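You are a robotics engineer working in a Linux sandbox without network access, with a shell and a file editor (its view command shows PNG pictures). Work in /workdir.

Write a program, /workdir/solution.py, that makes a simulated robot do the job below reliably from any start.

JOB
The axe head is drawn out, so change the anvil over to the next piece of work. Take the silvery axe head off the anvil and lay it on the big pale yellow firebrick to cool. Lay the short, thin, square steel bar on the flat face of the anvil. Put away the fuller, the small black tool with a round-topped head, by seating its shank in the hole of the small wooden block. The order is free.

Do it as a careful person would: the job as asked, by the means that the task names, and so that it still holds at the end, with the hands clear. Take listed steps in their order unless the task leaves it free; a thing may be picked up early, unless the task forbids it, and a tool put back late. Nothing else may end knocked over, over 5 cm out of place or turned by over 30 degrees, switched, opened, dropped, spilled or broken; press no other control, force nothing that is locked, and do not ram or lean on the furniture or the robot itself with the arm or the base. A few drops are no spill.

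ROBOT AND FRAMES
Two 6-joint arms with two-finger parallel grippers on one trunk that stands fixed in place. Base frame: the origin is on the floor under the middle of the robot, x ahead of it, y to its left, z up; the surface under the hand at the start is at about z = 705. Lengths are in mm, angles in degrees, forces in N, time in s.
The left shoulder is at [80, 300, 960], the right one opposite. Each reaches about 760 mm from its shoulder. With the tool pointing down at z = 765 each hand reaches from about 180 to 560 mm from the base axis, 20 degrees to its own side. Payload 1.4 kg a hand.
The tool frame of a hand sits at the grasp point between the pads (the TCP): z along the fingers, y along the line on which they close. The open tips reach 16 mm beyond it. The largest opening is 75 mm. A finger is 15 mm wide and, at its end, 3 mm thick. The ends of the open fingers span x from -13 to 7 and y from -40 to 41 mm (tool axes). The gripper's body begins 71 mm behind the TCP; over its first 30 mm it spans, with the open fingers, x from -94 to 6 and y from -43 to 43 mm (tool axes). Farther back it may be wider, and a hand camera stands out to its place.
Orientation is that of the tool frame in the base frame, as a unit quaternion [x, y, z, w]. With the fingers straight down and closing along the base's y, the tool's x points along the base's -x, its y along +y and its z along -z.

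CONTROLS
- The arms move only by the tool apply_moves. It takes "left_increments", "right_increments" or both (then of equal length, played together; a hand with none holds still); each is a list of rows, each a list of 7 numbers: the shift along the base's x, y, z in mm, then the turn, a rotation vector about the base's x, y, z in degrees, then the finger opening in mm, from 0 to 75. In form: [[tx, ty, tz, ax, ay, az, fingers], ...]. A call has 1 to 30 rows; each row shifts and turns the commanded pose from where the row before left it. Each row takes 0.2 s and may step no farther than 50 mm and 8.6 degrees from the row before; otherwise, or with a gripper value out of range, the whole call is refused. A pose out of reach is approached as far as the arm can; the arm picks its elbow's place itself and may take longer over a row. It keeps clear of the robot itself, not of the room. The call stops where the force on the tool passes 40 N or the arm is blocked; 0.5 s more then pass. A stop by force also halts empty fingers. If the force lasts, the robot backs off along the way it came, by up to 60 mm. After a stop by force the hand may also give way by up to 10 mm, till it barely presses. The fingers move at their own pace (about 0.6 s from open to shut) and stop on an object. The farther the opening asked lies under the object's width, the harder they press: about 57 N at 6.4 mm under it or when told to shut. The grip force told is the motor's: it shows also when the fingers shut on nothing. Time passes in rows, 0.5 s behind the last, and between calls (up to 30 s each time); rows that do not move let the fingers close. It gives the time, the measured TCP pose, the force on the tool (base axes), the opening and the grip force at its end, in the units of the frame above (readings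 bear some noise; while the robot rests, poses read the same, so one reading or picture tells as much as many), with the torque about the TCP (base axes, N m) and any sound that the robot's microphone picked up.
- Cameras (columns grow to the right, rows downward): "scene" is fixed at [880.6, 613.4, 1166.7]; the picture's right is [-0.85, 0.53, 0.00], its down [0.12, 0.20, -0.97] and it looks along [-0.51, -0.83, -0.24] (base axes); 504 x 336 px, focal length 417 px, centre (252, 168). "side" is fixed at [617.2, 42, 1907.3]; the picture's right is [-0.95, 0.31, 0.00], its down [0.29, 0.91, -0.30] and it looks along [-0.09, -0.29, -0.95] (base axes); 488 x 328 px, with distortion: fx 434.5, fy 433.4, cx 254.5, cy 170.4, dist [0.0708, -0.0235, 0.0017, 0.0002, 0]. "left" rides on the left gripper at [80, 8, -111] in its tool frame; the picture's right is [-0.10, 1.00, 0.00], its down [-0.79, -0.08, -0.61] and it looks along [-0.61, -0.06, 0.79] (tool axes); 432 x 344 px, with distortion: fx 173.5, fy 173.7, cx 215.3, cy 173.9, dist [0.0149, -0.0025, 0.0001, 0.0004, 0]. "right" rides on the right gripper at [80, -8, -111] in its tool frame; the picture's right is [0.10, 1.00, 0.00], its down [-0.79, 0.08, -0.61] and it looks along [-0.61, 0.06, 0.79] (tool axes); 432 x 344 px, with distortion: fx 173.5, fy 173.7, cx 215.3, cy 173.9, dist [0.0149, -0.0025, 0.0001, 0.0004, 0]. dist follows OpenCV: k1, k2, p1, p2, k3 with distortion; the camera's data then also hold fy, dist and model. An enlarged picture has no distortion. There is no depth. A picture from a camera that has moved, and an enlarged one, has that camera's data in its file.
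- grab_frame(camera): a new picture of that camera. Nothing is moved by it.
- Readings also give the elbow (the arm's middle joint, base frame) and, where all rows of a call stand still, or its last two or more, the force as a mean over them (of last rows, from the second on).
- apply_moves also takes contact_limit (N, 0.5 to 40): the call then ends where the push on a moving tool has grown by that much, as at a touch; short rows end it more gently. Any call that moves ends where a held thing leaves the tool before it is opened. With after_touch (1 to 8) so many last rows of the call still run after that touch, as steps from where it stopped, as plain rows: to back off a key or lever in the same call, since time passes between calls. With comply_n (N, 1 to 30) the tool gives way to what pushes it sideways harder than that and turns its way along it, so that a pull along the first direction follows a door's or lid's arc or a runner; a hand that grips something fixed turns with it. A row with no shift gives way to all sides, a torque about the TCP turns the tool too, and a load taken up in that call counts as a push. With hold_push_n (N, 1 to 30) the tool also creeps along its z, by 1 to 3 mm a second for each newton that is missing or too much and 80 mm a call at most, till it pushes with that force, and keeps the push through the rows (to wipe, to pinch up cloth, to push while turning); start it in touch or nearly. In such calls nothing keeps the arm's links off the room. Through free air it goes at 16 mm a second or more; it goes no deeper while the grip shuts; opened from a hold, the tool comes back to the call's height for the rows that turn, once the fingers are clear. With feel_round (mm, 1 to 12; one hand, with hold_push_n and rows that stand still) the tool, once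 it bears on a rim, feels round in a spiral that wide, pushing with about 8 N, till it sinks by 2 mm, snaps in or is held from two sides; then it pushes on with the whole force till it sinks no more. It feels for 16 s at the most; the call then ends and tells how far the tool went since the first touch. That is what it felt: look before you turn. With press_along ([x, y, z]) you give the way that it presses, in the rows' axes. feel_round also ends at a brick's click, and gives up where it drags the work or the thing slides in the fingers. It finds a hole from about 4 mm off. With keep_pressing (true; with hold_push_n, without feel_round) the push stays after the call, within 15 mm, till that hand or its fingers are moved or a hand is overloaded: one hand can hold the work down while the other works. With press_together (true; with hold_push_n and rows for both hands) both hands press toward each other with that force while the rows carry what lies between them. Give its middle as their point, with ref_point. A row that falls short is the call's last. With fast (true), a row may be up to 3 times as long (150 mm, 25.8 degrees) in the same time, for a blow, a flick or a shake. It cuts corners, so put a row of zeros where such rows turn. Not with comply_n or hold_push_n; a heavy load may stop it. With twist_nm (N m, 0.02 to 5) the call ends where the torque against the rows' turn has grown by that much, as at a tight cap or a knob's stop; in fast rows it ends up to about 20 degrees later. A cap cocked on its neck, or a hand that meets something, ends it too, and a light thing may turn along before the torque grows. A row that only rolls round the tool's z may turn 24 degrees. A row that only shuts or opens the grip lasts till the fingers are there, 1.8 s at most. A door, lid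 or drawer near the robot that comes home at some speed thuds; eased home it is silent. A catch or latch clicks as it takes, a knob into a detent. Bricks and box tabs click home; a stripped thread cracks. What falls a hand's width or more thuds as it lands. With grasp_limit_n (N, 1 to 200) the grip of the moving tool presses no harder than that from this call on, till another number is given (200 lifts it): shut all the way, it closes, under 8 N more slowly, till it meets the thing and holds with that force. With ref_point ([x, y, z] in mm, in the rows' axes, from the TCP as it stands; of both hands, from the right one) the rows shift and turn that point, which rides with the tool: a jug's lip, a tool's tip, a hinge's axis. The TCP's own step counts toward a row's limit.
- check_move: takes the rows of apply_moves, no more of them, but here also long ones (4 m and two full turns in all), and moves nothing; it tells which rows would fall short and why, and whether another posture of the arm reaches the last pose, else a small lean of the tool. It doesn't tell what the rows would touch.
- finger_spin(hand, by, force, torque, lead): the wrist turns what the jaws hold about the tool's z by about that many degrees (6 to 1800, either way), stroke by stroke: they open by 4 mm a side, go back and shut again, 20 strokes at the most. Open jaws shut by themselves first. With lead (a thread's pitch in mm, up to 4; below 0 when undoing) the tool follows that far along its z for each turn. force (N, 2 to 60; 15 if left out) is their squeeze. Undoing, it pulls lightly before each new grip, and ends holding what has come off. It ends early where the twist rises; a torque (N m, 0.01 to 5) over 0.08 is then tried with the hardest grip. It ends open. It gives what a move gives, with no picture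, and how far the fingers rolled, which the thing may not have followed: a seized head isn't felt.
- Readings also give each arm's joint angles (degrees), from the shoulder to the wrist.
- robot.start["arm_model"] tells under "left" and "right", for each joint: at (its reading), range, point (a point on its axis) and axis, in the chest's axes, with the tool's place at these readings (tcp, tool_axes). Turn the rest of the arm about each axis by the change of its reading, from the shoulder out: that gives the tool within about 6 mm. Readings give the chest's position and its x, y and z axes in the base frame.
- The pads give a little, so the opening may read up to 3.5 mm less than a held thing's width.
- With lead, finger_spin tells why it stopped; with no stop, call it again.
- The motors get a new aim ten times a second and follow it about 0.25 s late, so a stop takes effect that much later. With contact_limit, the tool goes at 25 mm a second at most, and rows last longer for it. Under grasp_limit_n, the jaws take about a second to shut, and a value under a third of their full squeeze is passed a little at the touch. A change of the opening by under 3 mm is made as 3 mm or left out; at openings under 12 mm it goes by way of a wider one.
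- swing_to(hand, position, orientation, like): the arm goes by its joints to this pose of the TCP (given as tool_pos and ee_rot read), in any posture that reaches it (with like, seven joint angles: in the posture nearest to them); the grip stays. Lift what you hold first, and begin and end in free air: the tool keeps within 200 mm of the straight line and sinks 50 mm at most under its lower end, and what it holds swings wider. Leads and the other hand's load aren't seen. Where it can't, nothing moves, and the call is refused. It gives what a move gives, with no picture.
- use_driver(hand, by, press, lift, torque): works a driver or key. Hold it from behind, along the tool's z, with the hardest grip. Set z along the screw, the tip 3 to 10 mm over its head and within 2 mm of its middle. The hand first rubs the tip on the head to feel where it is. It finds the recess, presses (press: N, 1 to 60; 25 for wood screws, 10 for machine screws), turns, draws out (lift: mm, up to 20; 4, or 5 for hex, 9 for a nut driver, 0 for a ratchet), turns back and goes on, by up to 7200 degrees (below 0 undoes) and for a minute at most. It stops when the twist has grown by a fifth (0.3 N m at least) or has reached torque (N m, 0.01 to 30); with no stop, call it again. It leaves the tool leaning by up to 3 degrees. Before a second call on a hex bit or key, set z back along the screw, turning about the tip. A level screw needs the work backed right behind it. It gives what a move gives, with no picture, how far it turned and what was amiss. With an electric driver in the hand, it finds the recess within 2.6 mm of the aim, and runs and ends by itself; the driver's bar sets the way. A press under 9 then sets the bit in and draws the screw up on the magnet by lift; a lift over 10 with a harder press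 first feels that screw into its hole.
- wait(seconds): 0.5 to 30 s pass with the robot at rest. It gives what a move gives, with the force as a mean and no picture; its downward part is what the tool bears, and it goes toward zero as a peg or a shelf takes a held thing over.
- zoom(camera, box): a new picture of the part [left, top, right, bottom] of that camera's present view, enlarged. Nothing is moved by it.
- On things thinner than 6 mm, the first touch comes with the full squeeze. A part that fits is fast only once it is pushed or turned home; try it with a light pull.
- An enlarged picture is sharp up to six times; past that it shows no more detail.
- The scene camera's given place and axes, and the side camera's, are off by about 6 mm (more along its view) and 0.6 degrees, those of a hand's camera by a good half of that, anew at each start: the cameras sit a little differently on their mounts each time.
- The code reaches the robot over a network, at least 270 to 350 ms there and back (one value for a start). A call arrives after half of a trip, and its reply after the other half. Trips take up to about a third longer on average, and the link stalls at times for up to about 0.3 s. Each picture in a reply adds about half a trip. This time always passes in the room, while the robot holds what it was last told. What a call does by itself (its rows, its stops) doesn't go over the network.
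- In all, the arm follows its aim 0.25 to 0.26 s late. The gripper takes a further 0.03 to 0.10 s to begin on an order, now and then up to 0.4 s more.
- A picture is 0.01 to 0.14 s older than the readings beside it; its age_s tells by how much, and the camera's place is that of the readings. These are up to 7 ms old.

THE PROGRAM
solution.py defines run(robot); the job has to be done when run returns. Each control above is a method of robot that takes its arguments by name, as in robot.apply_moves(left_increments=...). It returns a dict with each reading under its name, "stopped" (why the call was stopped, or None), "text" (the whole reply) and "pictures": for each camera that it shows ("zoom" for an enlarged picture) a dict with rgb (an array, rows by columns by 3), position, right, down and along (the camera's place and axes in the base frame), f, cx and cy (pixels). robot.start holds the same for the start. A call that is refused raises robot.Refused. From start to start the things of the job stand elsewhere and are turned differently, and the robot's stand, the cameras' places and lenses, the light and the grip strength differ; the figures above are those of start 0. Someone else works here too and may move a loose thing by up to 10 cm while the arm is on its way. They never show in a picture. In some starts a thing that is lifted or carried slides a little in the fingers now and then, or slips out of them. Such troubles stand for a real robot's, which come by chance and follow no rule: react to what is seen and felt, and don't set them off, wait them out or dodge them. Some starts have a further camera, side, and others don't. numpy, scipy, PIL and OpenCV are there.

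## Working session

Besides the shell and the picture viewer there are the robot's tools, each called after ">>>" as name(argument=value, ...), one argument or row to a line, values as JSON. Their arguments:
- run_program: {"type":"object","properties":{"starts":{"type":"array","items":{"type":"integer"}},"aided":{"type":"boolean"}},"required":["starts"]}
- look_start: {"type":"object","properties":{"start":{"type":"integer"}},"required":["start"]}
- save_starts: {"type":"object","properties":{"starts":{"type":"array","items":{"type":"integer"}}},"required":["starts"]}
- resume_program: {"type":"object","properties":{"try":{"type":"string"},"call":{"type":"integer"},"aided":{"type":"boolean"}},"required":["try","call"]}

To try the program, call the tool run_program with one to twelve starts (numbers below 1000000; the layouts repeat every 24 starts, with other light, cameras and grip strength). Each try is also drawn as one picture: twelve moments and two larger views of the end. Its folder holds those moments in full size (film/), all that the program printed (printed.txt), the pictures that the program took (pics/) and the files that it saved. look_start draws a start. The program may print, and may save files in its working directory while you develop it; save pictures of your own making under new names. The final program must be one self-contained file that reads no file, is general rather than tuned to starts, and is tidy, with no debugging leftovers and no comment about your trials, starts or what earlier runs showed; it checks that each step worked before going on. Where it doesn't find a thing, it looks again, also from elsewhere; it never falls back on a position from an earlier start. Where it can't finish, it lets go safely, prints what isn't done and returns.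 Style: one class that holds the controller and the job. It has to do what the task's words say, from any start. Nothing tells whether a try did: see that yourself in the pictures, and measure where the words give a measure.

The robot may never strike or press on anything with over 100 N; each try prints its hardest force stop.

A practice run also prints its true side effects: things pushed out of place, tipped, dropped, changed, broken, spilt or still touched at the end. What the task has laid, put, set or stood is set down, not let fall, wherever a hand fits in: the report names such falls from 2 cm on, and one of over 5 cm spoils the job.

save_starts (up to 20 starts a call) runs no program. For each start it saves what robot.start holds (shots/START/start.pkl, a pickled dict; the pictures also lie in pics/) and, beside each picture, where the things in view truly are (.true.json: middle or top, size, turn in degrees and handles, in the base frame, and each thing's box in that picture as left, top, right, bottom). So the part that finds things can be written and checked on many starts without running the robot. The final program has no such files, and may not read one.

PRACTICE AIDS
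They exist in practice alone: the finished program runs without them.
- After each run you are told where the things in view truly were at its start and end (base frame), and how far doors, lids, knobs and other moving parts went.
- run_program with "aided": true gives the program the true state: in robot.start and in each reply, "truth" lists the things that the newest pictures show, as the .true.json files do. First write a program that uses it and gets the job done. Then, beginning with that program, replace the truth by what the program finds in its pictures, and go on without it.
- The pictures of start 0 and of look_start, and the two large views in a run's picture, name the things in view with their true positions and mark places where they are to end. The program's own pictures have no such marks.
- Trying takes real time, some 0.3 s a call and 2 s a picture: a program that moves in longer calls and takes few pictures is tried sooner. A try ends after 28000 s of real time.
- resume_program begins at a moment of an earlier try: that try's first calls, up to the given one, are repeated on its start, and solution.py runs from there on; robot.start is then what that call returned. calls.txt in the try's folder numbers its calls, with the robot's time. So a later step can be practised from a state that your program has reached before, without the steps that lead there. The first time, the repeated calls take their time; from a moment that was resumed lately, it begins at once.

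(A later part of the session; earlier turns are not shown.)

```bash
cd /workdir && cat src/a_kin.py src/b_cal.py
```

```text
"""Change the anvil over: axe head to the firebrick, bar to the anvil, fuller to its block.

The hand cameras do all the seeing.  Matched features calibrate each arm, the things are found
by fitting their shapes to the pictures, and every grasp and set-down is planned from those fits.
Lengths are in mm and angles in degrees; a pose is a 4 x 4 matrix in the base frame.
"""
from itertools import product
from types import SimpleNamespace as Record

import cv2
import numpy as np
from scipy import ndimage
from scipy.spatial import ConvexHull, cKDTree
from scipy.spatial.transform import Rotation

X, Y, Z = np.eye(3)
JOINTS = [0, 1, 3, 4, 5, 6]
FRICTION_LAG = np.array([0.22, 0.65, -0.5, 0.45, 0.35, 0.38])  # degrees
JOINT_LEVER = np.array([9, 9, 7, 5, 5, 4])  # mm per degree
JOINT_GIVE = np.array([0.7, 0.7, 0.7, 5.7, 5.7, 5.7])  # degrees per N m
TRUNK_X = 195.0  # a low hand's camera has to stay this far ahead of the robot's middle
ELBOW_BENT = 31.0  # with a straighter elbow the force readings run wild
LINK_KG = (1.3, 1.0, 0.5, 0.9)
BENCH_Z = 705.0
ANVIL_TOP, BLOCK_TOP, SHANK = 215.0, 44.0, 36.4
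STAND_OFF, LIFT, OVERLOOK = 55.0, 35.0, 90.0  # back from a grasp, up from it, and up from a goal
MAP_LOW, MAP_HIGH, MAP_STEP = np.array([0, -860]), np.array([940, 860]), 8.0

# An arm's errors: joint offsets, joint sag per N m, shift and turn of the camera on its mount.
ERROR_GUESS = np.array([0] * 6 + [0, 0.03, 0.02, 0.4, 0.2, 0] + [0.0] * 6)
ERROR_SPREAD = np.array([0.1, 0.1, 0.1, 3, 3, 3] + [1e-3, 0.02, 0.02, 0.1, 0.15, 0.1] + [1.5, 1.5, 6] + [0.3] * 3)
SLACK_SPREAD = 0.12
REGRASP = 4.0  # what one more grasp costs in a plan
SURE = 0.4  # the score from which a fit is believed
EMPTY = 4.0  # shut fingers that are closer than this hold nothing
TOUCH = 16.0  # a tool that ends this far from its aim is held up by something
IN_HAND = (4, 1.5, 4, 3, 8, 3)
RESTING = (20, 20, 3, 0.1, 0.1, 15)  # how freely a resting thing shifts and turns in a fit

# Where a hand looks over the bench from: heading, radius, height, lean and roll.
SURVEY = [(-32, 360, 360, 20, 0), (-20, 350, 290, 4, 0), (-14, 470, 370, 34, -55), (-4, 440, 330, 24, 60),
          (8, 340, 380, 22, 0), (24, 350, 290, 5, -30), (38, 440, 320, 28, 10)]


# ---------------------------------------------------------------- geometry

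def unit(v):
    return v / np.maximum(np.linalg.norm(v, axis=-1, keepdims=True), 1e-12)


def dot(a, b):
    return (a * b).sum(-1)


def wrap(angle, period=360.0):
    return (angle + period / 2) % period - period / 2


def pose(place=(0, 0, 0), turn=(0, 0, 0)):
    """Poses from places and rotation vectors."""
    place, turn = np.broadcast_arrays(np.asarray(place, float), np.asarray(turn, float))
    out = np.zeros(place.shape[:-1] + (4, 4))
    matrices = Rotation.from_rotvec(np.radians(turn).reshape(-1, 3)).as_matrix()
    out[..., :3, :3] = matrices.reshape(place.shape + (3,))
    out[..., :3, 3] = place
    out[..., 3, 3] = 1
    return out


def spin(axis, angle, through=(0, 0, 0)):
    """Turns about an axis through a point."""
    out = pose(turn=np.asarray(angle, float)[..., None] * axis)
    out[..., :3, 3] = through - turned(out, through)
    return out


def turned(frame, vectors):
    return (frame[..., :3, :3] @ np.asarray(vectors, float)[..., None])[..., 0]


def placed(frame, points):
    return turned(frame, points) + frame[..., :3, 3]


def inverse(frame):
    out = np.zeros_like(frame)
    out[..., :3, :3] = np.swapaxes(frame[..., :3, :3], -1, -2)
    out[..., :3, 3] = -turned(out, frame[..., :3, 3])
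    out[..., 3, 3] = 1
    return out


def nudged(frame, change):
    """A pose shifted, and turned about its own origin, along the base axes."""
    out = pose(turn=change[..., 3:]) @ frame
    out[..., :3, 3] = frame[..., :3, 3] + change[..., :3]
    return out


def turn_between(a, b):
    """Rotation vectors, in base axes, that take poses a to poses b."""
    change = b[..., :3, :3] @ np.swapaxes(a[..., :3, :3], -1, -2)
    turns = Rotation.from_matrix(change.reshape(-1, 3, 3)).as_rotvec(degrees=True)
    return turns.reshape(change.shape[:-1])


def angle_about(axis, a, b):
    return np.degrees(np.arctan2(dot(axis, np.cross(a, b)), dot(a, b) - dot(a, axis) * dot(b, axis)))


def hand_pose(place, heading, lean, roll=0.0):
    """The tool leaning from straight down toward a heading, then rolled about its own z."""
    return pose(place) @ spin(Z, heading) @ spin(Y, 180 - np.asarray(lean, float)) @ spin(Z, roll)


def backed_off(tool):
    return pose(LIFT * Z) @ tool @ pose(-STAND_OFF * Z)


def between(a, b, step=30.0, turn=6.0):
    """Poses along the straight way from a to b, without a."""
    shift, rotation = b[:3, 3] - a[:3, 3], turn_between(a, b)
    count = max(1, int(np.ceil(max(np.linalg.norm(shift) / step, np.linalg.norm(rotation) / turn))))
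    return nudged(a, np.arange(1, count + 1)[:, None] / count * np.concatenate([shift, rotation]))


# ---------------------------------------------------------------- arm kinematics

def arm_from(start, hand):
    model, chest = start["arm_model"][hand], np.array(start["chest position"])
    arm = Record(name=hand, at=np.array(model["at"])[JOINTS], limits=np.array(model["range"])[JOINTS],
                 points=np.array(model["point"])[JOINTS] + chest, axes=unit(np.array(model["axis"])[JOINTS]))
    axes = Rotation.from_matrix(np.array(model["tool_axes"]).T).as_rotvec(degrees=True)
    arm.tool = pose(np.array(model["tcp"]) + chest, axes)
    arm.limits[2, 0] = ELBOW_BENT
    arm.base = arm.points[0]
    arm.wrist = arm.points[4] + arm.axes[4] * dot(arm.points[5] - arm.points[4], arm.axes[4])
    arm.home = backward(arm, hand_pose([arm.base[0] + 340, arm.base[1], BENCH_Z + 180], 0, 0))
    return arm


def forward(arm, q):
    """Tool poses, and the joints' points and axes, for joint angles."""
    frame, points, axes = pose(np.zeros(np.shape(q)[:-1] + (3,))), [], []
    for i in range(6):
        points.append(placed(frame, arm.points[i]))
        axes.append(turned(frame, arm.axes[i]))
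        frame = frame @ spin(arm.axes[i], q[..., i] - arm.at[i], arm.points[i])
    return frame @ arm.tool, np.stack(points, -2), np.stack(axes, -2)


def backward(arm, tool):
    """Joint angles (elbow up) for tool poses; the elbow angle goes negative beyond the reach."""
    (a1, a2, _, _, a5, a6), (p1, p2, p3, p4) = arm.axes, arm.points[:4]
    motion = tool @ inverse(arm.tool)
    d1 = angle_about(a1, arm.wrist - p1, placed(motion, arm.wrist) - p1)
    motion = spin(a1, -d1, p1) @ motion
    roll_axis = turned(motion, a6)
    side = np.degrees(np.arcsin(np.clip(dot(roll_axis, a2), -1, 1)) - np.arcsin(dot(a6, a2)))
    d5 = side * np.sign(dot(np.cross(a5, a6), a2))
    pitch = angle_about(a2, turned(spin(a5, d5), a6), roll_axis)
    d6 = angle_about(a6, a5, turned(inverse(spin(a2, pitch) @ spin(a5, d5)) @ motion, a5))
    span = placed(motion, arm.wrist) - turned(spin(a2, pitch), arm.wrist - p4) - p2
    upper, fore, length = np.linalg.norm(p3 - p2), np.linalg.norm(p4 - p3), np.linalg.norm(span, axis=-1)
    bend = np.degrees(np.arccos(np.clip((length ** 2 - upper ** 2 - fore ** 2) / (2 * upper * fore), -1, 1)))
    d3 = bend - angle_about(a2, p3 - p2, p4 - p3)
    d2 = angle_about(a2, p3 - p2 + turned(spin(a2, d3), p4 - p3), span)
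    q = wrap(arm.at + np.stack([d1, d2, d3, pitch - d2 - d3, d5, d6], -1))
    q[..., 2] = arm.at[2] + d3 - np.maximum(length - upper - fore, 0)
    return q


def gravity_torques(arm, q, load):
    """Torques (N m) that the links and a load (kg) at the TCP put on the joints."""
    tool, points, axes = forward(arm, q)
    p = np.moveaxis(points, -2, 0)
    centres = [(p[1] + p[2]) / 2, (p[2] + p[3]) / 2, p[4], p[5] + 50 * tool[..., :3, 2], tool[..., :3, 3]]
    torques = np.zeros(np.shape(q))
    for centre, kg, last in zip(centres, LINK_KG + (load,), (1, 2, 3, 5, 5)):
        moment = dot(np.cross(centre[..., None, :] - points, -0.0098 * Z), axes)
        torques += np.asarray(kg)[..., None] * moment * (np.arange(6) <= last)
    return torques


# ---------------------------------------------------------------- solids

def solid(points):
    """A convex solid: its corners, face planes and the edges with the two faces beside each."""
    hull = ConvexHull(np.asarray(points, float))
    edges = [(*(set(hull.simplices[i]) & set(hull.simplices[j])), i, j)
             for i, others in enumerate(hull.neighbors) for j in others
             if i < j and dot(hull.equations[i, :3], hull.equations[j, :3]) < 0.9995]
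    edges = np.array(edges)
    return Record(corners=hull.points[hull.vertices], planes=np.unique(hull.equations.round(5), axis=0),
                  ends=hull.points[edges[:, :2]], sides=hull.equations[edges[:, 2:], :3])


def corners(xs, ys, zs):
    return list(product(xs, ys, zs))


def depth_outside(solids, points):
    """How far points lie outside the nearest of some solids (negative inside)."""
    return np.min([(points @ s.planes[:, :3].T + s.planes[:, 3]).max(-1) for s in solids], axis=0)


def hidden(solids, eye, points, slack=1.0):
    """Which points are screened from the eye by solids (all in one frame)."""
    out = np.zeros(points.shape[:-1], bool)
    for s in solids:
        height = s.planes[:, :3] @ eye + s.planes[:, 3] + slack
        rate = (points - eye) @ s.planes[:, :3].T
        meet = -height / np.where(np.abs(rate) < 1e-9, 1e-9, rate)
        enter, leave = np.where(rate < 0, meet, 0).max(-1), np.where(rate < 0, 1, meet).min(-1)
        out |= np.maximum(enter, 0) < np.minimum(leave, 1)
    return out


def hand_solids(gap):
    """The gripper in its tool frame: finger tips, finger roots, slides, body and wrist."""
    sections = [(16, -9, 3.5), (-6, -17, 8), (-34, -40, 17), (-58, -90, 33), (-74, -94, 33)]
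    parts = [solid([p for z, x, thick in pair for p in corners((x, 7), (side * gap / 2, side * (gap / 2 + thick)), [z])])
             for pair in zip(sections, sections[1:]) for side in (-1, 1)]
    return parts + [solid(corners((-94, 8), (-46, 46), (-101, -66))), solid(corners((-80, -8), (-36, 36), (-200, -101)))]


# ---------------------------------------------------------------- pictures

def view_from(picture, camera):
    """A pinhole view from a camera pose whose axes are the picture's right, down and along."""
    rgb, f, centre = picture["rgb"], float(picture["f"]), np.array([picture["cx"], picture["cy"]], float)
    if picture.get("dist") is not None:
        lens = np.array([[f, 0, centre[0]], [0, f, centre[1]], [0, 0, 1]])
        real = lens.copy()
        real[1, 1] = picture.get("fy", f)
        maps = cv2.initUndistortRectifyMap(real, np.array(picture["dist"], float), None, lens, rgb.shape[1::-1], cv2.CV_32FC1)
        rgb = cv2.remap(rgb, *maps, cv2.INTER_CUBIC, borderMode=cv2.BORDER_REPLICATE)
    tone = np.log(rgb.astype(np.float32) + 12)
    return Record(rgb=rgb, tone=tone, soft=cv2.GaussianBlur(tone, (0, 0), 0.5 + f / 600), f=f, centre=centre, pose=camera)


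def reported_camera(picture):
    axes = np.column_stack([picture[k] for k in ("right", "down", "along")])
    return pose(picture["position"], Rotation.from_matrix(axes).as_rotvec(degrees=True))


def project(view, points):
    local = (points - view.pose[:3, 3]) @ view.pose[:3, :3]
    return view.f * local[..., :2] / np.maximum(local[..., 2:], 1e-3) + view.centre


def sight_lines(view, pixels):
    """Unit rays through pixels, in the camera's axes."""
    return unit(np.concatenate([(pixels - view.centre) / view.f, np.ones(pixels.shape[:-1] + (1,))], -1))


def sample(image, pixels):
    """Bilinear samples of an image at pixels of any shape; zero outside it."""
    flat = np.clip(pixels.reshape(-1, 2), -1e4, 1e4).astype(np.float32)
    padded = np.resize(flat, (len(flat) // 1024 + 1, 1024, 2))
    values = cv2.remap(image, padded, None, cv2.INTER_LINEAR)
    return values.reshape((-1,) + image.shape[2:])[:len(flat)].reshape(pixels.shape[:-1] + image.shape[2:])


def shadow_of(view, solids, frame):
    """The pixels that solids cover."""
    mask = np.zeros(view.rgb.shape[:2], np.uint8)
    for s in solids:
        points = placed(frame, s.corners)
        if ((points - view.pose[:3, 3]) @ view.pose[:3, 2]).min() > 5:
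            cv2.fillConvexPoly(mask, cv2.convexHull(np.int32(project(view, points) * 8)), 1, shift=3)
    return mask


def clear_of(view, solids, frame):
    """The pixels that are well clear of solids."""
    return 1 - cv2.dilate(shadow_of(view, solids, frame), np.ones((2 * int(view.f * 0.015) + 1,) * 2)).astype(np.float32)


def find_features(view):
    grey = np.uint8(255 * (cv2.cvtColor(view.rgb, cv2.COLOR_RGB2GRAY) / 255) ** 0.6)
    sift = cv2.SIFT_create(900, contrastThreshold=0.008, edgeThreshold=8, enable_precise_upscale=True)
    spots, marks = sift.detectAndCompute(grey, np.uint8(view.clear > 0.5))
    if len(spots) < 2:
        return np.zeros((0, 3)), np.zeros((0, 128), np.float32)
    return sight_lines(view, np.array([s.pt for s in spots])), np.sqrt(marks / marks.sum(1, keepdims=True))


def match_features(a, b, gate):
    """Pairs of rays that show the same spot, agreeing with the known poses within a gate (radians)."""
    if min(len(a.rays), len(b.rays)) < 10:
        return np.zeros((0, 2, 3))
    likeness = a.marks @ b.marks.T
    best = likeness.argmax(1)
    second, first = np.sqrt(np.maximum(2 - 2 * np.partition(likeness, -2, axis=1)[:, -2:], 1e-9)).T
    keep = (first < 0.8 * second) & (likeness.argmax(0)[best] == np.arange(len(best)))
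    pairs = np.stack([a.rays[keep], b.rays[best[keep]]], 1)
    pairs = pairs[np.abs(ray_misses(pairs, a.pose, b.pose)) < gate]
    if len(pairs) < 10:
        return pairs[:0]
    if gate > 0.02:
        flat = pairs[..., :2] / pairs[..., 2:]
        _, good = cv2.findEssentialMat(flat[:, 0].copy(), flat[:, 1].copy(), np.eye(3), cv2.USAC_MAGSAC, 0.999, 0.006)
        pairs = pairs[:0] if good is None or good.sum() < 10 else pairs[good.ravel() > 0]
    return pairs[::len(pairs) // 120 + 1]


def ray_misses(pairs, a, b):
    """The angles by which pairs of rays from cameras a and b miss each other."""
    ray_a, ray_b, line = turned(a, pairs[:, 0]), turned(b, pairs[:, 1]), unit(b[..., :3, 3] - a[..., :3, 3])
    normal_a, normal_b = np.cross(ray_a, line), np.cross(ray_b, line)
    return dot(normal_a, ray_b) / np.sqrt(dot(normal_a, normal_a) + dot(normal_b, normal_b) + 1e-9)


# ---------------------------------------------------------------- arm calibration

def corrected(arm):
    """The arm with its calibrated joint offsets; its home place is taken to be as read."""
    actual = Record(at=arm.at - arm.error[:6], points=arm.points, axes=arm.axes, tool=arm.tool)
    shift = (forward(arm, arm.home)[0] - forward(actual, arm.home)[0])[:3, 3] * (X + Y)
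    actual.points, actual.wrist, actual.tool = arm.points + shift, arm.wrist + shift, pose(shift) @ arm.tool
    return actual


def extra_torques(arm, q, load):
    return gravity_torques(arm, q, load) - gravity_torques(arm, arm.home, 0.0)


def sag(arm, q, load):
    return arm.error[6:12] * extra_torques(arm, q, load)


def commands_for(arm, q, load):
    """The poses to command so that the soft joints come to given angles under a load."""
    droop = JOINT_GIVE * (gravity_torques(arm, q, load) - gravity_torques(arm, q, 0.0))
    return forward(arm, np.clip(q - droop - sag(arm, q, load), *(arm.limits + [1.5, -1.5]).T))[0]


def station_cameras(arm):
    """True camera poses at the arm's picture stations, and how the errors and the slack move them."""
    q, slack, mount, load = (np.array([getattr(view, k) for view in arm.stations]) for k in ("q", "slack", "mount", "load"))
    tool, points, axes = forward(corrected(arm), q + sag(arm, q, load) + slack)
    cameras = tool @ mount @ pose(arm.error[12:15], arm.error[15:])
    by_joint = np.concatenate([np.cross(np.radians(axes), cameras[:, None, :3, 3] - points), axes], -1)
    chain = np.zeros((len(q), 6, len(arm.error) + 6 * len(q)))
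    for i, (camera, joints, torques) in enumerate(zip(cameras, by_joint, extra_torques(arm, q, load))):
        chain[i, :, :18] = np.hstack([joints.T, joints.T * torques, np.kron(np.eye(2), camera[:3, :3])])
        chain[i, :, 18 + 6 * i:24 + 6 * i] = joints.T
    return cameras, chain.reshape(6 * len(q), -1)


def calibrate(arm, scales):
    """Adjust the arm's errors till the matched features meet, at shrinking robust scales (radians)."""
    size = 6 * len(arm.stations)
    weight = np.concatenate([ERROR_SPREAD, np.full(size, SLACK_SPREAD)]) ** -2.0
    first, second = arm.links.T
    columns = np.column_stack([6 * first[:, None] + np.arange(6), 6 * second[:, None] + np.arange(6)])
    for scale in scales if len(arm.pairs) else ():
        cameras, chain = station_cameras(arm)
        misses = ray_misses(arm.pairs, cameras[first], cameras[second])
        slopes = np.zeros((len(misses), 12))
        for k, step in enumerate(np.eye(6) * 1e-3):
            moved = nudged(cameras, step)
            slopes[:, k] = (ray_misses(arm.pairs, moved[first], cameras[second]) - misses) * 1e3
            slopes[:, 6 + k] = (ray_misses(arm.pairs, cameras[first], moved[second]) - misses) * 1e3
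        trusted = slopes * (0.25 / (scale * (1 + (misses / scale / 1.5) ** 2)) ** 2)[:, None]
        normal = np.bincount((columns[:, :, None] * size + columns[:, None]).ravel(),
                             (trusted[:, :, None] * slopes[:, None]).ravel(), size * size).reshape(size, size)
        pull = np.bincount(columns.ravel(), (trusted * misses[:, None]).ravel(), size)
        state = np.concatenate([arm.error - ERROR_GUESS] + [s.slack for s in arm.stations])
        state -= np.linalg.solve(chain.T @ normal @ chain + np.diag(weight), chain.T @ pull + weight * state)
        arm.error = ERROR_GUESS + state[:18]
        for station, slack in zip(arm.stations, state[18:].reshape(-1, 6)):
            station.slack = slack
    arm.actual = corrected(arm)
    for view, camera in zip(arm.stations, station_cameras(arm)[0]):
        view.pose = camera
```

```bash
cd /workdir && cat src/c_fit.py src/d_things.py
```

```text
# ---------------------------------------------------------------- fitting shapes to pictures

def shape_from(parts, piece):
    """A shape of convex parts, with its outer edges cut into short pieces."""
    pieces = []
    for part in parts:
        others = [p for p in parts if p is not part]
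        for (a, b), sides in zip(part.ends, part.sides):
            count = max(1, round(np.linalg.norm(b - a) / piece))
            for share in (np.arange(count) + 0.5) / count:
                if not others or depth_outside(others, a + share * (b - a)) > 0.2:
                    pieces.append([a + share * (b - a), (b - a) / count, *sides])
    pieces = np.array(pieces)
    return Record(parts=parts, middles=pieces[:, 0], runs=pieces[:, 1], sides=pieces[:, 2:],
                  corners=np.concatenate([p.corners for p in parts]))


def outline(shape, frame, view, screens):
    """The edge pieces that a view shows, with their pixel normals pointing outward."""
    eye = placed(inverse(frame), view.pose[:3, 3])
    facing = dot(shape.sides, (eye - shape.middles)[:, None]) > 0
    rim = facing.sum(1) == 1
    keep = rim | facing.all(1) & (dot(shape.sides[:, 0], shape.sides[:, 1]) < 0.7)
    keep[keep] = ~hidden(shape.parts, eye, shape.middles[keep], 0.3)
    points = placed(frame, shape.middles[keep])
    pixels = project(view, points)
    seen = sample(view.clear, pixels) > 0.9
    for other in screens:
        back = inverse(other.frame)
        seen &= ~hidden(other.shape.body, placed(back, view.pose[:3, 3]), placed(back, points + 4 * unit(view.pose[:3, 3] - points)), 0)
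    keep[keep] = seen
    points, pixels = points[seen], pixels[seen]
    runs = project(view, points + turned(frame, shape.runs[keep])) - pixels
    normals = unit(runs[:, ::-1] * [1, -1])
    outward = project(view, points + turned(frame, shape.sides[keep].sum(1))) - pixels
    scale = view.f / np.maximum((points - view.pose[:3, 3]) @ view.pose[:3, 2], 5)
    return Record(points=points, pixels=pixels, runs=runs, rim=rim[keep], scale=scale, lengths=np.linalg.norm(runs, axis=1) / scale,
                  normals=normals * np.where(dot(normals, outward) < 0, -1, 1)[:, None])


def profiles(image, edge, offsets):
    """An image across each edge piece, averaged along the piece."""
    across = edge.pixels[:, None] + offsets[..., None] * edge.normals[:, None]
    return sample(image, across[:, :, None] + edge.runs[:, None, None] * np.linspace(-0.4, 0.4, 4)[:, None]).mean(2)


def nearest_steps(view, edge, reach):
    """How far (pixels) from each piece the picture's tone steps, and how clearly (0 to 1)."""
    step = np.maximum(reach * edge.scale / 6, 0.7)
    tones = profiles(view.tone, edge, step[:, None] * np.arange(-8, 9))
    rise = np.linalg.norm(tones[:, 2:] - tones[:, :-2], axis=-1)
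    best = 1 + (rise * np.exp(-np.linspace(-1, 1, 15) ** 2))[:, 1:-1].argmax(1)
    left, peak, right = (rise[np.arange(len(best)), best + k] for k in (-1, 0, 1))
    fine = np.clip((right - left) / np.maximum(4 * peak - 2 * left - 2 * right, 1e-6), -1, 1)
    return (best - 7 + fine) * step, peak ** 2 / (peak ** 2 + 0.15 ** 2)


def fit_pose(shape, frame, views, spread, reaches, screens=()):
    """Move a shape onto the edges in the views; spread says how freely it shifts and turns."""
    start, moved, normal = frame, np.zeros(6), np.diag(np.asarray(spread, float) ** -2)
    for reach in reaches:
        slopes, gaps, weights, lengths, slack = [], [], [], [], []
        for view in views:
            edge = outline(shape, frame, view, screens)
            gap, clarity = nearest_steps(view, edge, reach)
            push = np.column_stack([edge.normals, -dot(edge.normals, edge.pixels - view.centre) / view.f]) @ view.pose[:3, :3].T
            slopes.append(np.hstack([push, np.radians(np.cross(edge.points - frame[:3, 3], push))]))
            gaps.append(gap / edge.scale)
            weights.append(clarity)
            lengths.append(edge.lengths * np.where(edge.rim, 1, 0.4))
            slack.append(0.5 + 0.7 / edge.scale)
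        slopes, gaps, weights, lengths, slack = map(np.concatenate, (slopes, gaps, weights, lengths, slack))
        change = np.zeros(6)
        for tolerance in (reach, reach / 2, reach / 4):
            misfit = (gaps - slopes @ change) / np.maximum(tolerance, slack)
            trust = weights * lengths / 10 / slack ** 2 / (1 + misfit ** 2) ** 2
            change = np.linalg.solve(normal + (slopes.T * trust) @ slopes, slopes.T @ (trust * gaps) - normal @ moved)
        moved += change
        frame = nudged(start, moved)
    return frame


# ---------------------------------------------------------------- the things

def ring(outer, inner, heights):
    """Four convex parts between an outer and an inner quadrilateral."""
    return [solid([(*p, z) for p in (outer[i - 1], outer[i], inner[i - 1], inner[i]) for z in heights]) for i in range(4)]


def rectangle(x, y, middle=(0, 0)):
    return np.array([(-x, -y), (x, -y), (x, y), (-x, y)]) / 2 + middle


def drum(radius, heights):
    return solid([(radius * np.cos(a), radius * np.sin(a), z) for a in np.radians(range(0, 360, 18)) for z in heights])


def fuller_parts():
    arc = [(11.4 * np.cos(a), 59.4 + 11.4 * np.sin(a)) for a in np.radians([31, 50, 70, 90])]
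    head = [(x, side * y, z) for x in (-21.7, 21.7) for side in (-1, 1) for y, z in [(20, 36.4), (20, 47.8)] + arc]
    return [solid(head), solid(corners((-8.85, 8.85), (-8.85, 8.85), (0, 36.4)))]


def axe_parts():
    """Slices from the bit to the poll; the origin is under the waist."""
    bit = corners([-81], [-43], (0.5, 4.5)) + corners([-93], [10], (0.5, 4.5))
    cuts = [bit] + [corners([x], ys, zs) for x, ys, zs in [
        (-60, (-35, 11), (0.5, 8)), (-25, (-20.5, 12), (0.5, 13)), (2, (-12.6, 15.6), (0.5, 17.8)),
        (22, (-15.2, 16.7), (-0.5, 18)), (45, (-21.4, 18.8), (-6, 20.5)), (70, (-20.4, 16.2), (-7.7, 21.4))]]
    return [solid(a + b) for a, b in zip(cuts, cuts[1:])]


def anvil_body():
    """The slab, horn, waist and foot under the face, whose middle is the origin."""
    waist = corners((-68, 55), (-38, 38), [-135])
    return [solid(corners((-190, 115), (-41, 39), (-22, -1)) + corners((-75, 115), (-41, 39), [-58])),
            solid(corners([115], (-34, 34), (-58, -14)) + corners([238], (-5, 5), (-30, -20))),
            solid(corners((-75, 70), (-41, 39), [-58]) + waist),
            solid(waist + corners((-110, 100), (-80, 80), (-190, -ANVIL_TOP)))]


def grasps_about(point, yaw, width, cost, backs):
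    """Tool poses that close along the thing's y turned by a yaw, from all round that axis: (pose, width, cost)."""
    square = pose(point, yaw * Z)
    return [(square @ spin(Y, angle) @ spin(Z, flip) @ pose(-back * Z), width, cost + back / 12)
            for angle, flip, back in product(range(0, 360, 5), (0, 180), backs)]


def kind(parts, piece, colour, **traits):
    """A thing's shape and colour, its grasps, and the ways it can rest, and be laid, on a floor at z = 0.

    A colour is a chain of shaded and lit forms, then their spread, each as lightness, redness and blueness against the bench.
    In a tight spot a grasp may be skewed: shifted along the thing's x and rolled about it.
    """
    shape = shape_from(parts, piece)
    vars(shape).update(colour=np.array(colour), body=parts, rests=[(0, 0, 0)], level=0, period=180, bulk=0.9, grips=[],
                       skews=[(0, 0)])
    vars(shape).update(traits)
    shape.size = np.ptp(shape.corners, axis=0)
    shape.middle = shape.corners.min(0) + shape.size / 2
    shape.probes = np.array([shape.middle, *(part.corners.mean(0) for part in parts), *shape.corners[[0, -1]]])
    shape.radius = max(np.linalg.norm(part.corners - shape.middle, axis=1).max() for part in shape.body)
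    shape.rests, shape.lays = pose(turn=shape.rests), pose(turn=traits.get("lays", shape.rests))
    for rest in (*shape.rests, *shape.lays):
        points = placed(rest, shape.corners)
        rest[:3, 3] = -(points.min(0) + points.max(0) * (X + Y)) / [2, 2, 1]
    if shape.grips:
        shape.grasps, shape.widths, shape.costs = map(np.array, zip(*(g for grip in shape.grips for g in grasps_about(*grip))))
        along, roll = np.array(shape.skews, float).T
        shape.skews = pose(np.outer(along, X) + np.outer(np.abs(np.sin(np.radians(roll))), 24 * Z), np.outer(roll, X))
        shape.skew_costs = np.abs(along) / 8 + np.abs(roll) / 6 + 2 * (roll != 0)
    return shape


BARE_WOOD = np.array([(-0.2, 0, 0), (0.1, 0, 0), (0.15, 0.045, 0.055)])
KINDS = dict(
    brick=kind([solid(corners((-115, 115), (-57, 57), (0, 64)))], 14,
               [(0.3, -0.02, -0.12), (0.7, -0.06, -0.05), (0.15, 0.05, 0.08)]),
    block=kind(ring(rectangle(80, 70), rectangle(21, 21), (0, BLOCK_TOP)), 7,
               [(-0.45, 0.1, -0.2), (0.35, 0.03, -0.1), (0.2, 0.05, 0.06)]),
    anvil=kind(ring([(-187, -39), (89, -33), (89, 37), (-187, 37)], rectangle(21, 20.5, (-94, 2)), (-0.8, 0)), 11,
               [(0.35, -0.13, 0.2), (0.6, -0.14, 0.2), (0.2, 0.06, 0.07)], level=ANVIL_TOP, period=360, body=anvil_body()),
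    tub=kind([drum(48, (0, 10))], 16, [(0.1, -0.52, 0.36), (0.4, -0.5, 0.35), (0.2, 0.1, 0.1)],
             level=71, period=12, body=[drum(48, (-71, 10))]),
    tin=kind([drum(75, (0, 190)), drum(80, (190, 196))], 24, [(-0.8, -0.19, -0.04), (0.05, -0.22, 0.03), (0.2, 0.04, 0.06)],
             period=12, body=[drum(80, (0, 196)), drum(25, (196, 222))]),
    axe=kind(axe_parts(), 10, [(-0.3, -0.16, 0.19), (0.7, -0.16, 0.21), (0.3, 0.06, 0.07)], period=360,
             rests=[(0, -3, 0), (180, 0, 0)], task="the axe head is not seen on the firebrick", kg=0.35, opening=75,
             grips=[((-10, -1, 14), 7, 30, 0, (0, 4))]),
    bar=kind([solid(corners((-85, 85), (-6, 6), (-6, 6)))], 8, [(-0.9, -0.1, 0.16), (-0.2, -0.18, 0.23), (0.22, 0.07, 0.1)],
             task="the bar is not seen on the anvil", kg=0.19, opening=44, grips=[((0, 0, 11), 0, 12, 0, [0])],
             skews=list(product((-55, 0, 55), range(-28, 29, 7)))),
    fuller=kind(fuller_parts(), 7, [(-1.25, 0.06, -0.04), (-0.2, -0.04, 0.07), (-1.2, -0.06, 0.11), (0.15, 0.04, 0.05)],
                period=360, bulk=0.4, rests=[(0, 0, 0), (121.5, 0, 0), (90, 0, 0), (0, 90, 0), (73, 0, 0), (0, 70.6, 0)],
                lays=[(0, 0, 0), (121.5, 0, 0), (94, 0, 0), (0, 90, 0)],
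                task="the fuller is not seen seated in its block", kg=0.48, opening=75,
                grips=[((0, 0, 54), 90, 43, 0, (0, 6)), ((0, 0, 44), 0, 40, 1, (0, 4))]))
SHAPES = KINDS
```

```bash
cd /workdir && cat src/e_find.py src/f_plan.py dev.py ed.py sl.sh mk.sh
```

```text
# ---------------------------------------------------------------- finding things

def grid(low, high, step, height=0.0):
    xs, ys = np.meshgrid(np.arange(low[0], high[0], step), np.arange(low[1], high[1], step), indexing="ij")
    return np.stack([xs, ys, np.full(xs.shape, height)], -1)


def bench_tone(views):
    points = grid((200, -450), (650, 450), 10.0, BENCH_Z)
    tones = [sample(v.tone, pixels)[sample(v.clear, pixels) > 0.9] for v in views for pixels in [project(v, points)]]
    return np.median(np.concatenate(tones), axis=0)


def likeness(view, colour):
    """How well each pixel fits a colour, anywhere between its shaded and its lit forms, which may be burnt out."""
    to_colour = np.array([(0, 1, 0), (1, -1, -1), (0, 0, 1)])
    forms = np.linspace(colour[:-2], colour[1:-1], 7).reshape(-1, 3)
    forms = np.minimum(forms @ np.linalg.inv(to_colour) + view.bench, np.log(255 + 12))
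    scaled = np.float32(to_colour / colour[-1])
    misfit = np.min([cv2.transform(view.soft - form, scaled.T) ** 2 @ np.ones(3, np.float32) for form in np.float32(forms)], axis=0)
    return 1 / (1 + (misfit / 4) ** 2)


def blobs(shape, views, likes, points, allowed, count):
    """The places and yaws on a level grid at which a patch of the thing's size and colour stands out."""
    step = points[1, 0, 0] - points[0, 0, 0]
    total, weight = np.zeros((2,) + points.shape[:2], np.float32)
    for view, like in zip(views, likes):
        pixels = project(view, points + Z * shape.size[2] * shape.bulk)
        seen = sample(view.clear, pixels) * (view.f / np.linalg.norm(points - view.pose[:3, 3], axis=-1))
        total, weight = total + seen * sample(like, pixels), weight + seen
    picture = np.float32(total / (weight + 0.05))
    half = step * np.ceil((np.linalg.norm(shape.size[:2]) / 2 + 25) / step)
    around = grid((-half, -half), (half + 1, half + 1), step)
    yaws, answers = np.arange(0, 180, max(4, 800 / shape.size[0])), []
    for yaw in yaws:
        outside = (np.abs(turned(spin(Z, -yaw), around)) - shape.size / 2)[..., :2].max(-1)
        core, rim = np.clip(0.5 - outside / step, 0, 1), np.abs(outside - 15) < 9
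        answers.append(cv2.filter2D(picture, -1, np.float32(core / core.sum() - rim / rim.sum())))
    best = np.max(answers, axis=0) * allowed
    peaks = np.argwhere(best == ndimage.maximum_filter(best, int(40 / step)))
    peaks = peaks[np.argsort(-best[tuple(peaks.T)])[:count]]
    return [(points[i, j], yaws[np.argmax([a[i, j] for a in answers])]) for i, j in peaks if best[i, j] > 0.05]


def contrasts(view, like, edge, pixels):
    """How far edge pieces, put at pixels, have the thing's colour inside and, on its rim, another outside."""
    across = edge.normals * np.maximum(2.5 * edge.scale, 1.3)[:, None]
    step = np.linalg.norm(sample(view.soft, pixels - across) - sample(view.soft, pixels + across), axis=-1)
    step, outside = step / (step + 0.2), sample(like, pixels + across)
    return sample(like, pixels - across) * np.where(edge.rim, (1 - outside + 2 * step) / 3, outside * step)


def weakest_side(edge, support):
    """The support of an outline, in which a short side that has none counts as much as a long one."""
    sides = np.exp(6 * (edge.normals @ turned(spin(Z, np.arange(0, 360, 45)), X)[:, :2].T - 1))
    sides *= (edge.lengths * edge.rim)[:, None]
    weights = np.minimum(sides.sum(0), 12) + 1e-9
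    return weights.sum() / (weights / (support @ sides / (sides.sum(0) + 1e-9) + 0.15)).sum(-1) - 0.15


def ratings(shape, frame, views, likes, shifts, screens, sharp=False):
    """How well the views show a shape at a pose, for each of some shifts; sharp also asks for exact edges.

    The screens are other things: they may hide the shape, and it can't lie inside them.
    """
    total, weight, longest = np.zeros(len(shifts)), 1e-6, 0.0
    for view, like in zip(views, likes):
        edge = outline(shape, frame, view, screens)
        if edge.rim.any():
            support = contrasts(view, like, edge, project(view, edge.points + shifts[:, None]))
            creases = 0.45 + 1.4 * (support @ (edge.lengths * ~edge.rim) + 4) / (edge.lengths @ ~edge.rim + 10)
            if sharp:
                creases = np.maximum(creases, 0.9)
                gap, clarity = nearest_steps(view, edge, 2)
                support = np.sqrt(support * clarity / (1 + (gap / (0.6 * edge.scale + 0.7)) ** 2))
            pixels = (edge.lengths * edge.scale) @ edge.rim
            total, weight = total + pixels * weakest_side(edge, support) * creases, weight + pixels
            longest = max(longest, edge.lengths @ edge.rim)
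    enough = shape.size.max() * (1.3 if len(views) > 1 else 0.5)  # a single close view may show the thing end on
    room = room_at(screens, placed(frame, shape.probes) + shifts[:, None], -1e4).min(1)
    return total / weight * min(longest / enough, 1) * np.clip(room / 8 + 2, 0, 1)


def fits_from(shape, guesses, views, shifts, spread, screens, likes=None, count=8):
    """Fits of a shape, the best first, from guesses (pose and weight) that may each be off by any of some shifts."""
    likes, starts, fits = likes or [likeness(view, shape.colour) for view in views], [], []
    for frame, weight in guesses:
        scores = ratings(shape, frame, views, likes, shifts, screens) * weight
        for _ in range(int(np.clip(4 * count / len(guesses), 1, 3))):
            starts.append((scores.max(), weight, pose(shifts[scores.argmax()]) @ frame))
            scores[np.linalg.norm(shifts - shifts[scores.argmax()], axis=1) < 7] = -1
    for _, weight, frame in sorted(starts, key=lambda start: -start[0])[:count]:
        frame = fit_pose(shape, frame, views, spread, (6, 5, 4, 3, 2), screens)
        fits.append(Record(frame=frame, score=weight * ratings(shape, frame, views, likes, np.zeros((1, 3)), screens, True)[0]))
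    return sorted(fits, key=lambda fit: -fit.score)


def fit_in_hand(shape, held, view, screens):
    """How a thing sits in the fingers, all in the tool's frame; the more it has slid, the more outline has to show it."""
    guesses, best, most = [(spin(Y, turn) @ held, 1) for turn in range(-80, 81, 8)], held, 0
    for fit in fits_from(shape, guesses, [view], shifts_across(view, 12) * (X + Z), IN_HAND, screens, count=40):
        edge, slide = outline(shape, fit.frame, view, screens), fit.frame @ inverse(held)
        moved = np.linalg.norm(turn_between(held, fit.frame)) + 3 * np.linalg.norm(slide[:3, 3])
        evidence = (fit.score - 0.35) * (edge.lengths @ edge.rim) - 15 * np.log1p(moved / 15)
        if fit.score > SURE and evidence > most:
            best, most = fit.frame, evidence
    return best


def best_of(fits):
    return max(fits, key=lambda fit: fit.score, default=Record(score=0))


def shifts_within(reach):
    return grid((-reach, -reach), (reach + 1, reach + 1), 4.0).reshape(-1, 3)


def shifts_across(view, reach):
    return turned(view.pose, shifts_within(reach))


def search(shape, views, floors, screens, count):
    """Fits of a thing resting on one of some floors, the best first.

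    A floor is a level grid with its mask, the thing's rests on it, and places to try whatever their colour.
    """
    likes, fits = [likeness(view, shape.colour) for view in views], []
    for points, allowed, rests, places in floors:
        for place, yaw in places or blobs(shape, views, likes, points, allowed, count):
            sharpness = [sample(v.clear, project(v, place)) * v.f / np.linalg.norm(v.pose[:3, 3] - place) for v in views]
            best, plain = np.argsort(sharpness)[-4:], not places and shape.size[0] > 2 * shape.size[1]
            guesses = [(pose(place, (yaw + turn) * Z) @ rest, 0.92 if i else 1)
                       for turn in range(0, shape.period, 180 if plain else 12) for i, rest in enumerate(rests)]
            fits += fits_from(shape, guesses, [views[i] for i in best], shifts_within(20 if plain else 36), RESTING,
                              screens, [likes[i] for i in best])[:1]
    return sorted(fits, key=lambda fit: -fit.score)


# ---------------------------------------------------------------- room to move

def carve(views, things):
    """An upper bound on the height of whatever stands on the bench, from where bare wood is seen."""
    points = grid(MAP_LOW, MAP_HIGH, MAP_STEP)
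    depths = []
    for view in views:
        bare = cv2.medianBlur(np.uint8(likeness(view, BARE_WOOD) > 0.45), 5)
        depth = np.float32(bare * 1e4)
        for thing in things:
            covered = cv2.dilate(shadow_of(view, thing.shape.body, thing.frame), np.ones((5, 5))) > bare
            depth[covered] = 1e4 if thing.shape.grips else np.linalg.norm(middle_of(thing) - view.pose[:3, 3])
        depths.append(depth * (view.clear > 0.9))
    heights = np.full(points.shape[:2], BENCH_Z + ANVIL_TOP - 20, np.float32)
    for level in np.arange(heights.max(), BENCH_Z, -10):
        for view, depth in zip(views, depths):
            spots = points + level * Z
            heights[sample(depth, project(view, spots)) > np.linalg.norm(spots - view.pose[:3, 3], axis=-1)] = level - 10
    return np.maximum(ndimage.grey_opening(heights, 2), BENCH_Z)


def room_at(things, points, floor=BENCH_Z):
    """How far points lie from the bench and from things on it."""
    room = points[..., 2] - floor
    for thing in things:
        near = np.linalg.norm(points - middle_of(thing), axis=-1) < thing.shape.radius + 100
        local = (points[near] - thing.frame[:3, 3]) @ thing.frame[:3, :3]
        room[near] = np.minimum(room[near], depth_outside(thing.shape.body, local))
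    return room


def clearance(heights, points):
    cells = np.clip(np.int32((points[..., :2] - MAP_LOW) / MAP_STEP + 0.5), 0, np.array(heights.shape) - 1)
    return points[..., 2] - heights[cells[..., 0], cells[..., 1]]


def middle_of(thing):
    return placed(thing.frame, thing.shape.middle)


def hand_points(arm, tools, gap, shut):
    """Points that span the hand, its camera, the wrist and the forearm at tool poses; the first 48 are the fingers' ends."""
    parts = hand_solids(shut)[:2] + hand_solids(gap)
    points = np.concatenate([s.corners for s in parts] + [s.ends.mean(1) for s in parts[-2:]]
                            + [corners((70, 92), (-20, 20), (-122, -100)), corners((25, 45), [0], [-111])])
    points = points @ np.swapaxes(tools[:, :3, :3], -1, -2) + tools[:, None, :3, 3]
    _, joints, axes = forward(arm.actual, backward(arm.actual, tools))
    forearm = [joints[:, 3] + share * (joints[:, 2] - joints[:, 3]) + side * axes[:, 3] - 35 * Z
               for share, side in product((-0.12, 0.12, 0.4), (-42, 0, 42))]
    return np.concatenate([points, np.stack(forearm, 1)], axis=1)


def joint_margins(arm, tools):
    q = backward(arm.actual, tools)
    return np.minimum(q - arm.limits[:, 0], arm.limits[:, 1] - q), q


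def joints_for(arm, tools):
    """Joint angles for tool poses; where one is out of reach, the tool leans as little as it must."""
    sideways = unit(np.cross(tools[:, :3, 3] - arm.base, Z))
    leans = np.array(sorted(np.arange(-45, 61, 1.5), key=abs))[:, None, None] * sideways
    margins, q = joint_margins(arm, nudged(tools, np.concatenate([0 * leans, leans], -1)))
    return q[np.minimum(margins.min(-1), 1.5).argmax(0), np.arange(len(tools))]


def awkwardness(arm, tools, shape, things, heights):
    """What it costs to grasp or let go at tool poses; infinite where joints or things forbid it."""
    costs = np.full(tools.shape[:-2], np.inf)
    able = (tools[..., 2, 2] < -0.25) & (np.linalg.norm(tools[..., :3, 3] - arm.base, axis=-1) < 780)
    able &= placed(tools, arm.mount[:3, 3] - STAND_OFF * Z)[..., 0] > TRUNK_X
    for chunk in np.array_split(np.flatnonzero(able), able.sum() // 2000 + 1) if able.any() else ():
        some = tools.reshape(-1, 4, 4)[chunk]
        margins, q = joint_margins(arm, some)
        for other in (backed_off(some), pose(LIFT * Z) @ some):
            margins = np.minimum(margins, joint_margins(arm, other)[0])
        keep = margins.min(1) > 2
        some, q = some[keep], q[keep]
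        points = hand_points(arm, some, shape.opening, shape.widths.min())
        room = room_at(things, points)
        tip_room, room = room[:, :48].min(1), room[:, 48:].min(1)
        back = (backed_off(some) - some)[:, None, :3, 3]
        for shift in (back / 2, back, back + 60 * Z, back + 120 * Z, 70 * Z):
            room = np.minimum(room, room_at(things, points[:, 48:] + shift).min(1))
        cost = np.exp(-margins[keep] / [6, 6, 5, 6, 12, 8]) @ [4, 4, 3, 4, 4, 4]
        cost += ((q[:, 4] - 90) / 70) ** 2 + (q[:, 5] / 130) ** 2 + 5 * np.exp(-np.maximum(room, 0) / 7)
        cost += np.clip(10 - clearance(heights, points[:, 48:]), 0, 40).max(1) / 8
        costs.flat[chunk[keep]] = np.where((tip_room > -2) & (room > 3), cost, np.inf)
    return costs


# ---- development tail
import pickle, time, copy
np.set_printoptions(precision=1, suppress=True, linewidth=200)
NAMES=dict(tin='quench oil tin',tub='lid',brick='yellow firebrick',block='hole in the wooden block',anvil='anvil face',bar='short square bar',fuller='bottom fuller',axe='axe head forging')
class Spy:
    def __init__(s, robot):
        s.r = robot; s.start = robot.start; s.Refused = robot.Refused; s.calls = []; s.t=0; s.truth = {t['name']: t for t in robot.start.get('truth', [])}; s.notes=[]
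    def __getattr__(s, name):
        def call(**k):
            r = getattr(s.r, name)(**k)
            for t in r.get('truth', []): s.truth[t['name']] = t
            s.t=r.get('time_s',s.t)
            s.calls.append((name, k, {a: b for a, b in r.items() if a not in ('truth','pictures')}))
            if r.get('stopped') or 'out of reach' in r.get('text',''): m=f"   STOP {len(s.calls)} {(r['stopped'] or r['text'][r['text'].find('out of reach')+40:])[:90]!r}"; s.notes.append(m)
            return r
        return call
class Dev(AnvilChange):
    log=[]; lines=[]
    def report(s,what,thing,fit,views):
        F=fit.frame; t=s.robot.truth.get(NAMES[thing.name]); c=placed(F,thing.shape.middle)
        m=f"{len(s.robot.calls):3d} t{s.robot.t:4.0f} {what:10s} {thing.name:6s} {c} yaw {np.degrees(np.arctan2(F[1,0],F[0,0])):.0f} tilt {np.degrees(np.arccos(np.clip(F[2,2],-1,1))):.0f} s {fit.score:.2f}"
        if t and views and 'centre' in t: m+=f"  err {c-t['centre']} true yaw {t['yaw']:.0f} tilt {t['tilt']}"
        if hasattr(fit,'change'): m+=f" ch {fit.change[:3,3]} {turn_between(np.eye(4),fit.change)}"
        if what=='laid' or what=='grasp': m+=f" gaps {[a.gap for a in s.arms]}"
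        s.lines+=s.robot.notes; s.robot.notes.clear(); s.lines.append(m); s.log.append((what,thing.name,F.copy(),fit.score,list(views),dict(s.robot.truth),len(s.robot.calls),{k:copy.copy(t.frame) for k,t in s.things.items()}))
    def say(s,*a): s.lines.append(' '.join(map(str,a)))
    def dump(s):
        for e in s.log:
            for v in e[4]:
                for k in ('tone','marks','soft'): vars(v).pop(k,None)
                v.clear=np.uint8(v.clear); v.past_hand=np.uint8(v.past_hand)
        for a in s.arms: a.stations=a.survey=a.thing=None
        pickle.dump(dict(log=s.log,calls=s.robot.calls,arms=s.arms,unknown=s.unknown),open('log.pkl','wb')); open('lines.txt','w').write('\n'.join(s.lines+s.robot.notes)+'\n')
def run(robot):
    job=Dev(Spy(robot)); t=time.process_time()
    try: job.run()
    finally: job.say('errors',[a.error[[3,4,5,12,13,14]] for a in job.arms]); job.dump(); print('calls',len(job.robot.calls),'stops',sum('STOP' in l for l in job.lines),'cpu',round(time.process_time()-t))
import sys
def sub(p,*pairs):
    p='src/'+p+'.py' if '.' not in p else p; s=open(p).read()
    for a,b in zip(pairs[::2],pairs[1::2]):
        if s.count(a)!=1: print('!! count',s.count(a),repr(a[:70])); continue
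        s=s.replace(a,b)
    open(p,'w').write(s)
def cut(p,a,b,new):
    p='src/'+p+'.py' if '.' not in p else p; s=open(p).read(); i=s.index(a); j=s.index(b,i) if b else len(s); open(p,'w').write(s[:i]+new+s[j:])
# short log
grep -v -e 'survey ' $1/lines.txt | awk '{k=$0; sub(/^ *[0-9]+ t *[0-9]+ /,"",k); split(k,a," "); key=$1 a[1] a[2]; if (a[1]=="find" && key==last) next; last=key; print}' | sed -e 's/  */ /g' -e 's/\[ /[/g' -e 's/true yaw/T/' -e 's/tilt/t/g' -e 's/yaw/y/' -e 's/recognise/rec/' | cut -c1-${2:-150}
cat src/[a-g]_*.py dev.py $1 > solution.py; python -m py_compile solution.py; date +%T
```

```bash
cd /workdir && cat probe.py; cat runs/019_start18/printed.txt | cut -c1-400 | head -60; cat p2.py p3.py
```

```text
import numpy as np, os
def run(robot):
    s=robot.start
    print(list(s), os.path.exists('/workdir/shots/18/start.pkl'), list(s.get('pictures',{})))
    print(s['text'][-900:])
    for k in ('time_s','right_tool_pos','right_ee_rot','right_finger_gap','right_gripper_force','right_contact_force','right_joint angles','stopped'): print(k,s.get(k))
    r=robot.zoom(camera='scene',box=[150,100,380,260])
    r=robot.apply_moves(right_increments=[[0,0,10,0,0,0,44]]*5)
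    print(r['text'][-900:], r['right_joint angles'], r['right_tool_pos'])
['stopped', 'text', 'time_s', 'left_tool_pos', 'left_ee_rot', 'left_contact_force', 'left_wrist_torque', 'left_finger_gap', 'left_gripper_force', 'left_joint angles', 'left_elbow', 'right_tool_pos', 'right_ee_rot', 'right_contact_force', 'right_wrist_torque', 'right_finger_gap', 'right_gripper_force', 'right_joint angles', 'right_elbow', "right joints allow a turn about the tool's z of", 'chest po
left_contact_force: [0.0, 0.8, -0.7]
left_wrist_torque: [0.04, 0.03, -0.04]
left_finger_gap: 75.1
left_gripper_force: 0.0
left_joint angles: [0.3, 26.7, 0.0, 93.0, 59.7, 90.5, -0.2]
left_elbow: [198.0, 299.0, 1195.9]
right_tool_pos: [562.3, -347.2, 820.3]
right_ee_rot: [0.699, 0.294, 0.422, 0.497]
right_contact_force: [0.8, 0.9, -1.8]
right_wrist_torque: [-0.08, -0.1, -0.03]
right_finger_gap: 44.1
right_gripper_force: 0.0
right_joint angles: [-1.6, 59.0, 0.0, 131.1, -90.7, 114.9, 111.5]
right_elbow: [306.1, -307.0, 1095.9]
right joints allow a turn about the tool's z of: [0.0, 0.0]
chest position: [0.1, -0.2, 960.0]
chest axes: [[1.0, 0.0, -0.0001], [0.0, 1.0, 0.0001], [0.0001, -0.0001, 1.0]]
stops so far: 1, the hardest at 40 N
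stopped in row 14 (right hand): the force on the tool passed its limit at 40 N (the readings are from after the stop); the commanded pose is now the measured one
time_s 832.7
right_tool_pos [562.3, -347.2, 820.3]
right_ee_rot [0.699, 0.294, 0.422, 0.497]
right_finger_gap 44.1
right_gripper_force 0.0
right_contact_force [0.8, 0.9, -1.8]
right_joint angles [-1.6, 59.0, 0.0, 131.1, -90.7, 114.9, 111.5]
stopped stopped in row 14 (right hand): the force on the tool passed its limit at 40 N (the readings are from after the stop); the commanded pose is now the measured one
1.0, 0.004, 0.005]
left_contact_force: [0.1, 0.2, -0.4]
left_wrist_torque: [0.0, -0.02, -0.02]
left_finger_gap: 75.1
left_gripper_force: 0.1
left_joint angles: [0.2, 26.7, 0.0, 93.0, 59.7, 90.5, -0.2]
left_elbow: [198.0, 299.0, 1195.9]
right_tool_pos: [562.8, -345.9, 818.8]
right_ee_rot: [0.701, 0.295, 0.424, 0.492]
right_contact_force: [-1.2, 0.5, 0.5]
right_wrist_torque: [-0.11, 0.23, -0.05]
right_finger_gap: 44.1
right_gripper_force: 0.0
right_joint angles: [-1.6, 59.0, 0.0, 131.1, -90.2, 114.4, 112.1]
right_elbow: [306.1, -307.0, 1095.9]
right hand out of reach, approached as far as the arm can: row 1 (row 1: joint 4 at its end (1 is at the shoulder); short by 10.0 mm and 0.0 degrees)
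right joints allow a turn about the tool's z of: [0.0, 0.0]
chest position: [0.0, -0.1, 960.0]
chest axes: [[1.0, 0.0, 0.0001], [0.0, 1.0, 0.0], [-0.0001, 0.0, 1.0]]
stops so far: 1, the hardest at 40 N [-1.6, 59.0, 0.0, 131.1, -90.2, 114.4, 112.1] [562.8, -345.9, 818.8]
exec(open('p1.py').read().split("if __name__")[0])
def job_for(run):
    R,L=load(run); T={}
    for v in R.views[::-1]: T.update(v.truth)
    F=true_frames(T); V=[v for v in R.views if v.tag=='survey']; b=bench_tone(V)
    F['tin']=pose([*T['quench oil tin']['centre'][:2],705]); F['tub']=pose([*T['borax tub']['centre'][:2],776])
    for v in V: v.bench=b
    st=pickle.load(open(f'shots/{run[9:]}/start.pkl','rb')); j=J(Record(start=st))
    for k,t in j.things.items(): t.frame=F[k]
    j.unknown=carve(V,j.others()); j.arms[0].survey=V
    return j
if __name__=='__main__':
  for run in [RUNS[0],RUNS[1],RUNS[4]]:
    j=job_for(run); print(run,j.brick.frame[:3,3])
    for t in (j.axe,j.bar,j.fuller):
        for _ in range(3):
            if show(j,t)[1] in (None,True): break
exec(open('p2.py').read().split("\nif __name__")[0])
rng=np.random.default_rng(0)
def grasps(alongs,rolls,yaws=(0,)):
    return np.array([pose(a*X+24*abs(np.sin(np.radians(r)))*Z,y*Z)@spin(X,r)@pose(11*Z)@spin(Y,an)@spin(Z,f) for a,r,y,an,f in product(alongs,rolls,yaws,range(110,251,5),(0,180))])
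A=[0,-55,55]; sets=dict(mid=grasps([0],[0]),off=grasps(A[1:],[0]),r10=grasps(A,[-10,10]),r20=grasps(A,[-20,20]),r30=grasps(A,[-30,30]),yaw=grasps(A,[-20,20],[-15,15]))
ims=[]
for run in [RUNS[0],RUNS[1],RUNS[4]]:
    j=job_for(run); j.axe.frame=j.brick.frame@pose(64*Z); F0=j.bar.frame; res=[]; P=[]
    pts=np.array([(x,y,0) for x in range(-85,86,10) for y in (-6,6)])
    while len(res)<80:
        r=rng.uniform(50,100); F=nudged(F0,np.array([*(turned(spin(Z,rng.random()*360),r*X)),0,0,rng.uniform(-10,10)]))
        p=placed(F,pts); b=j.brick.frame[:3,3]
        if room_at(j.others(j.bar),p+[0,0,10]).min()<5 or ((p[:,0]-b[0]+495)-(p[:,1]-b[1]-141)).max()>1235: continue
        j.bar.frame=F; res.append([min(j.strain(a,j.bar,F@G).min() for a in j.arms) for G in sets.values()]); P.append((F-F0)[:2,3])
    res=np.array(res); P=np.array(P); print(run,list(sets))
    for lim in (8,12,99): print(' <',lim,(res<lim).mean(0),'cum',(np.minimum.accumulate(res,1)<lim).mean(0), 'w/o roll',(res[:,[0,1,2,4]].min(1)<lim).mean())
    ims+=[scatter(P[:,0],P[:,1],np.minimum(res[:,:k].min(1),20),(-110,110),(-110,110),(300,300),(50,50)) for k in (3,4,5,6)]
montage(ims,4,'pics/a.png')
```

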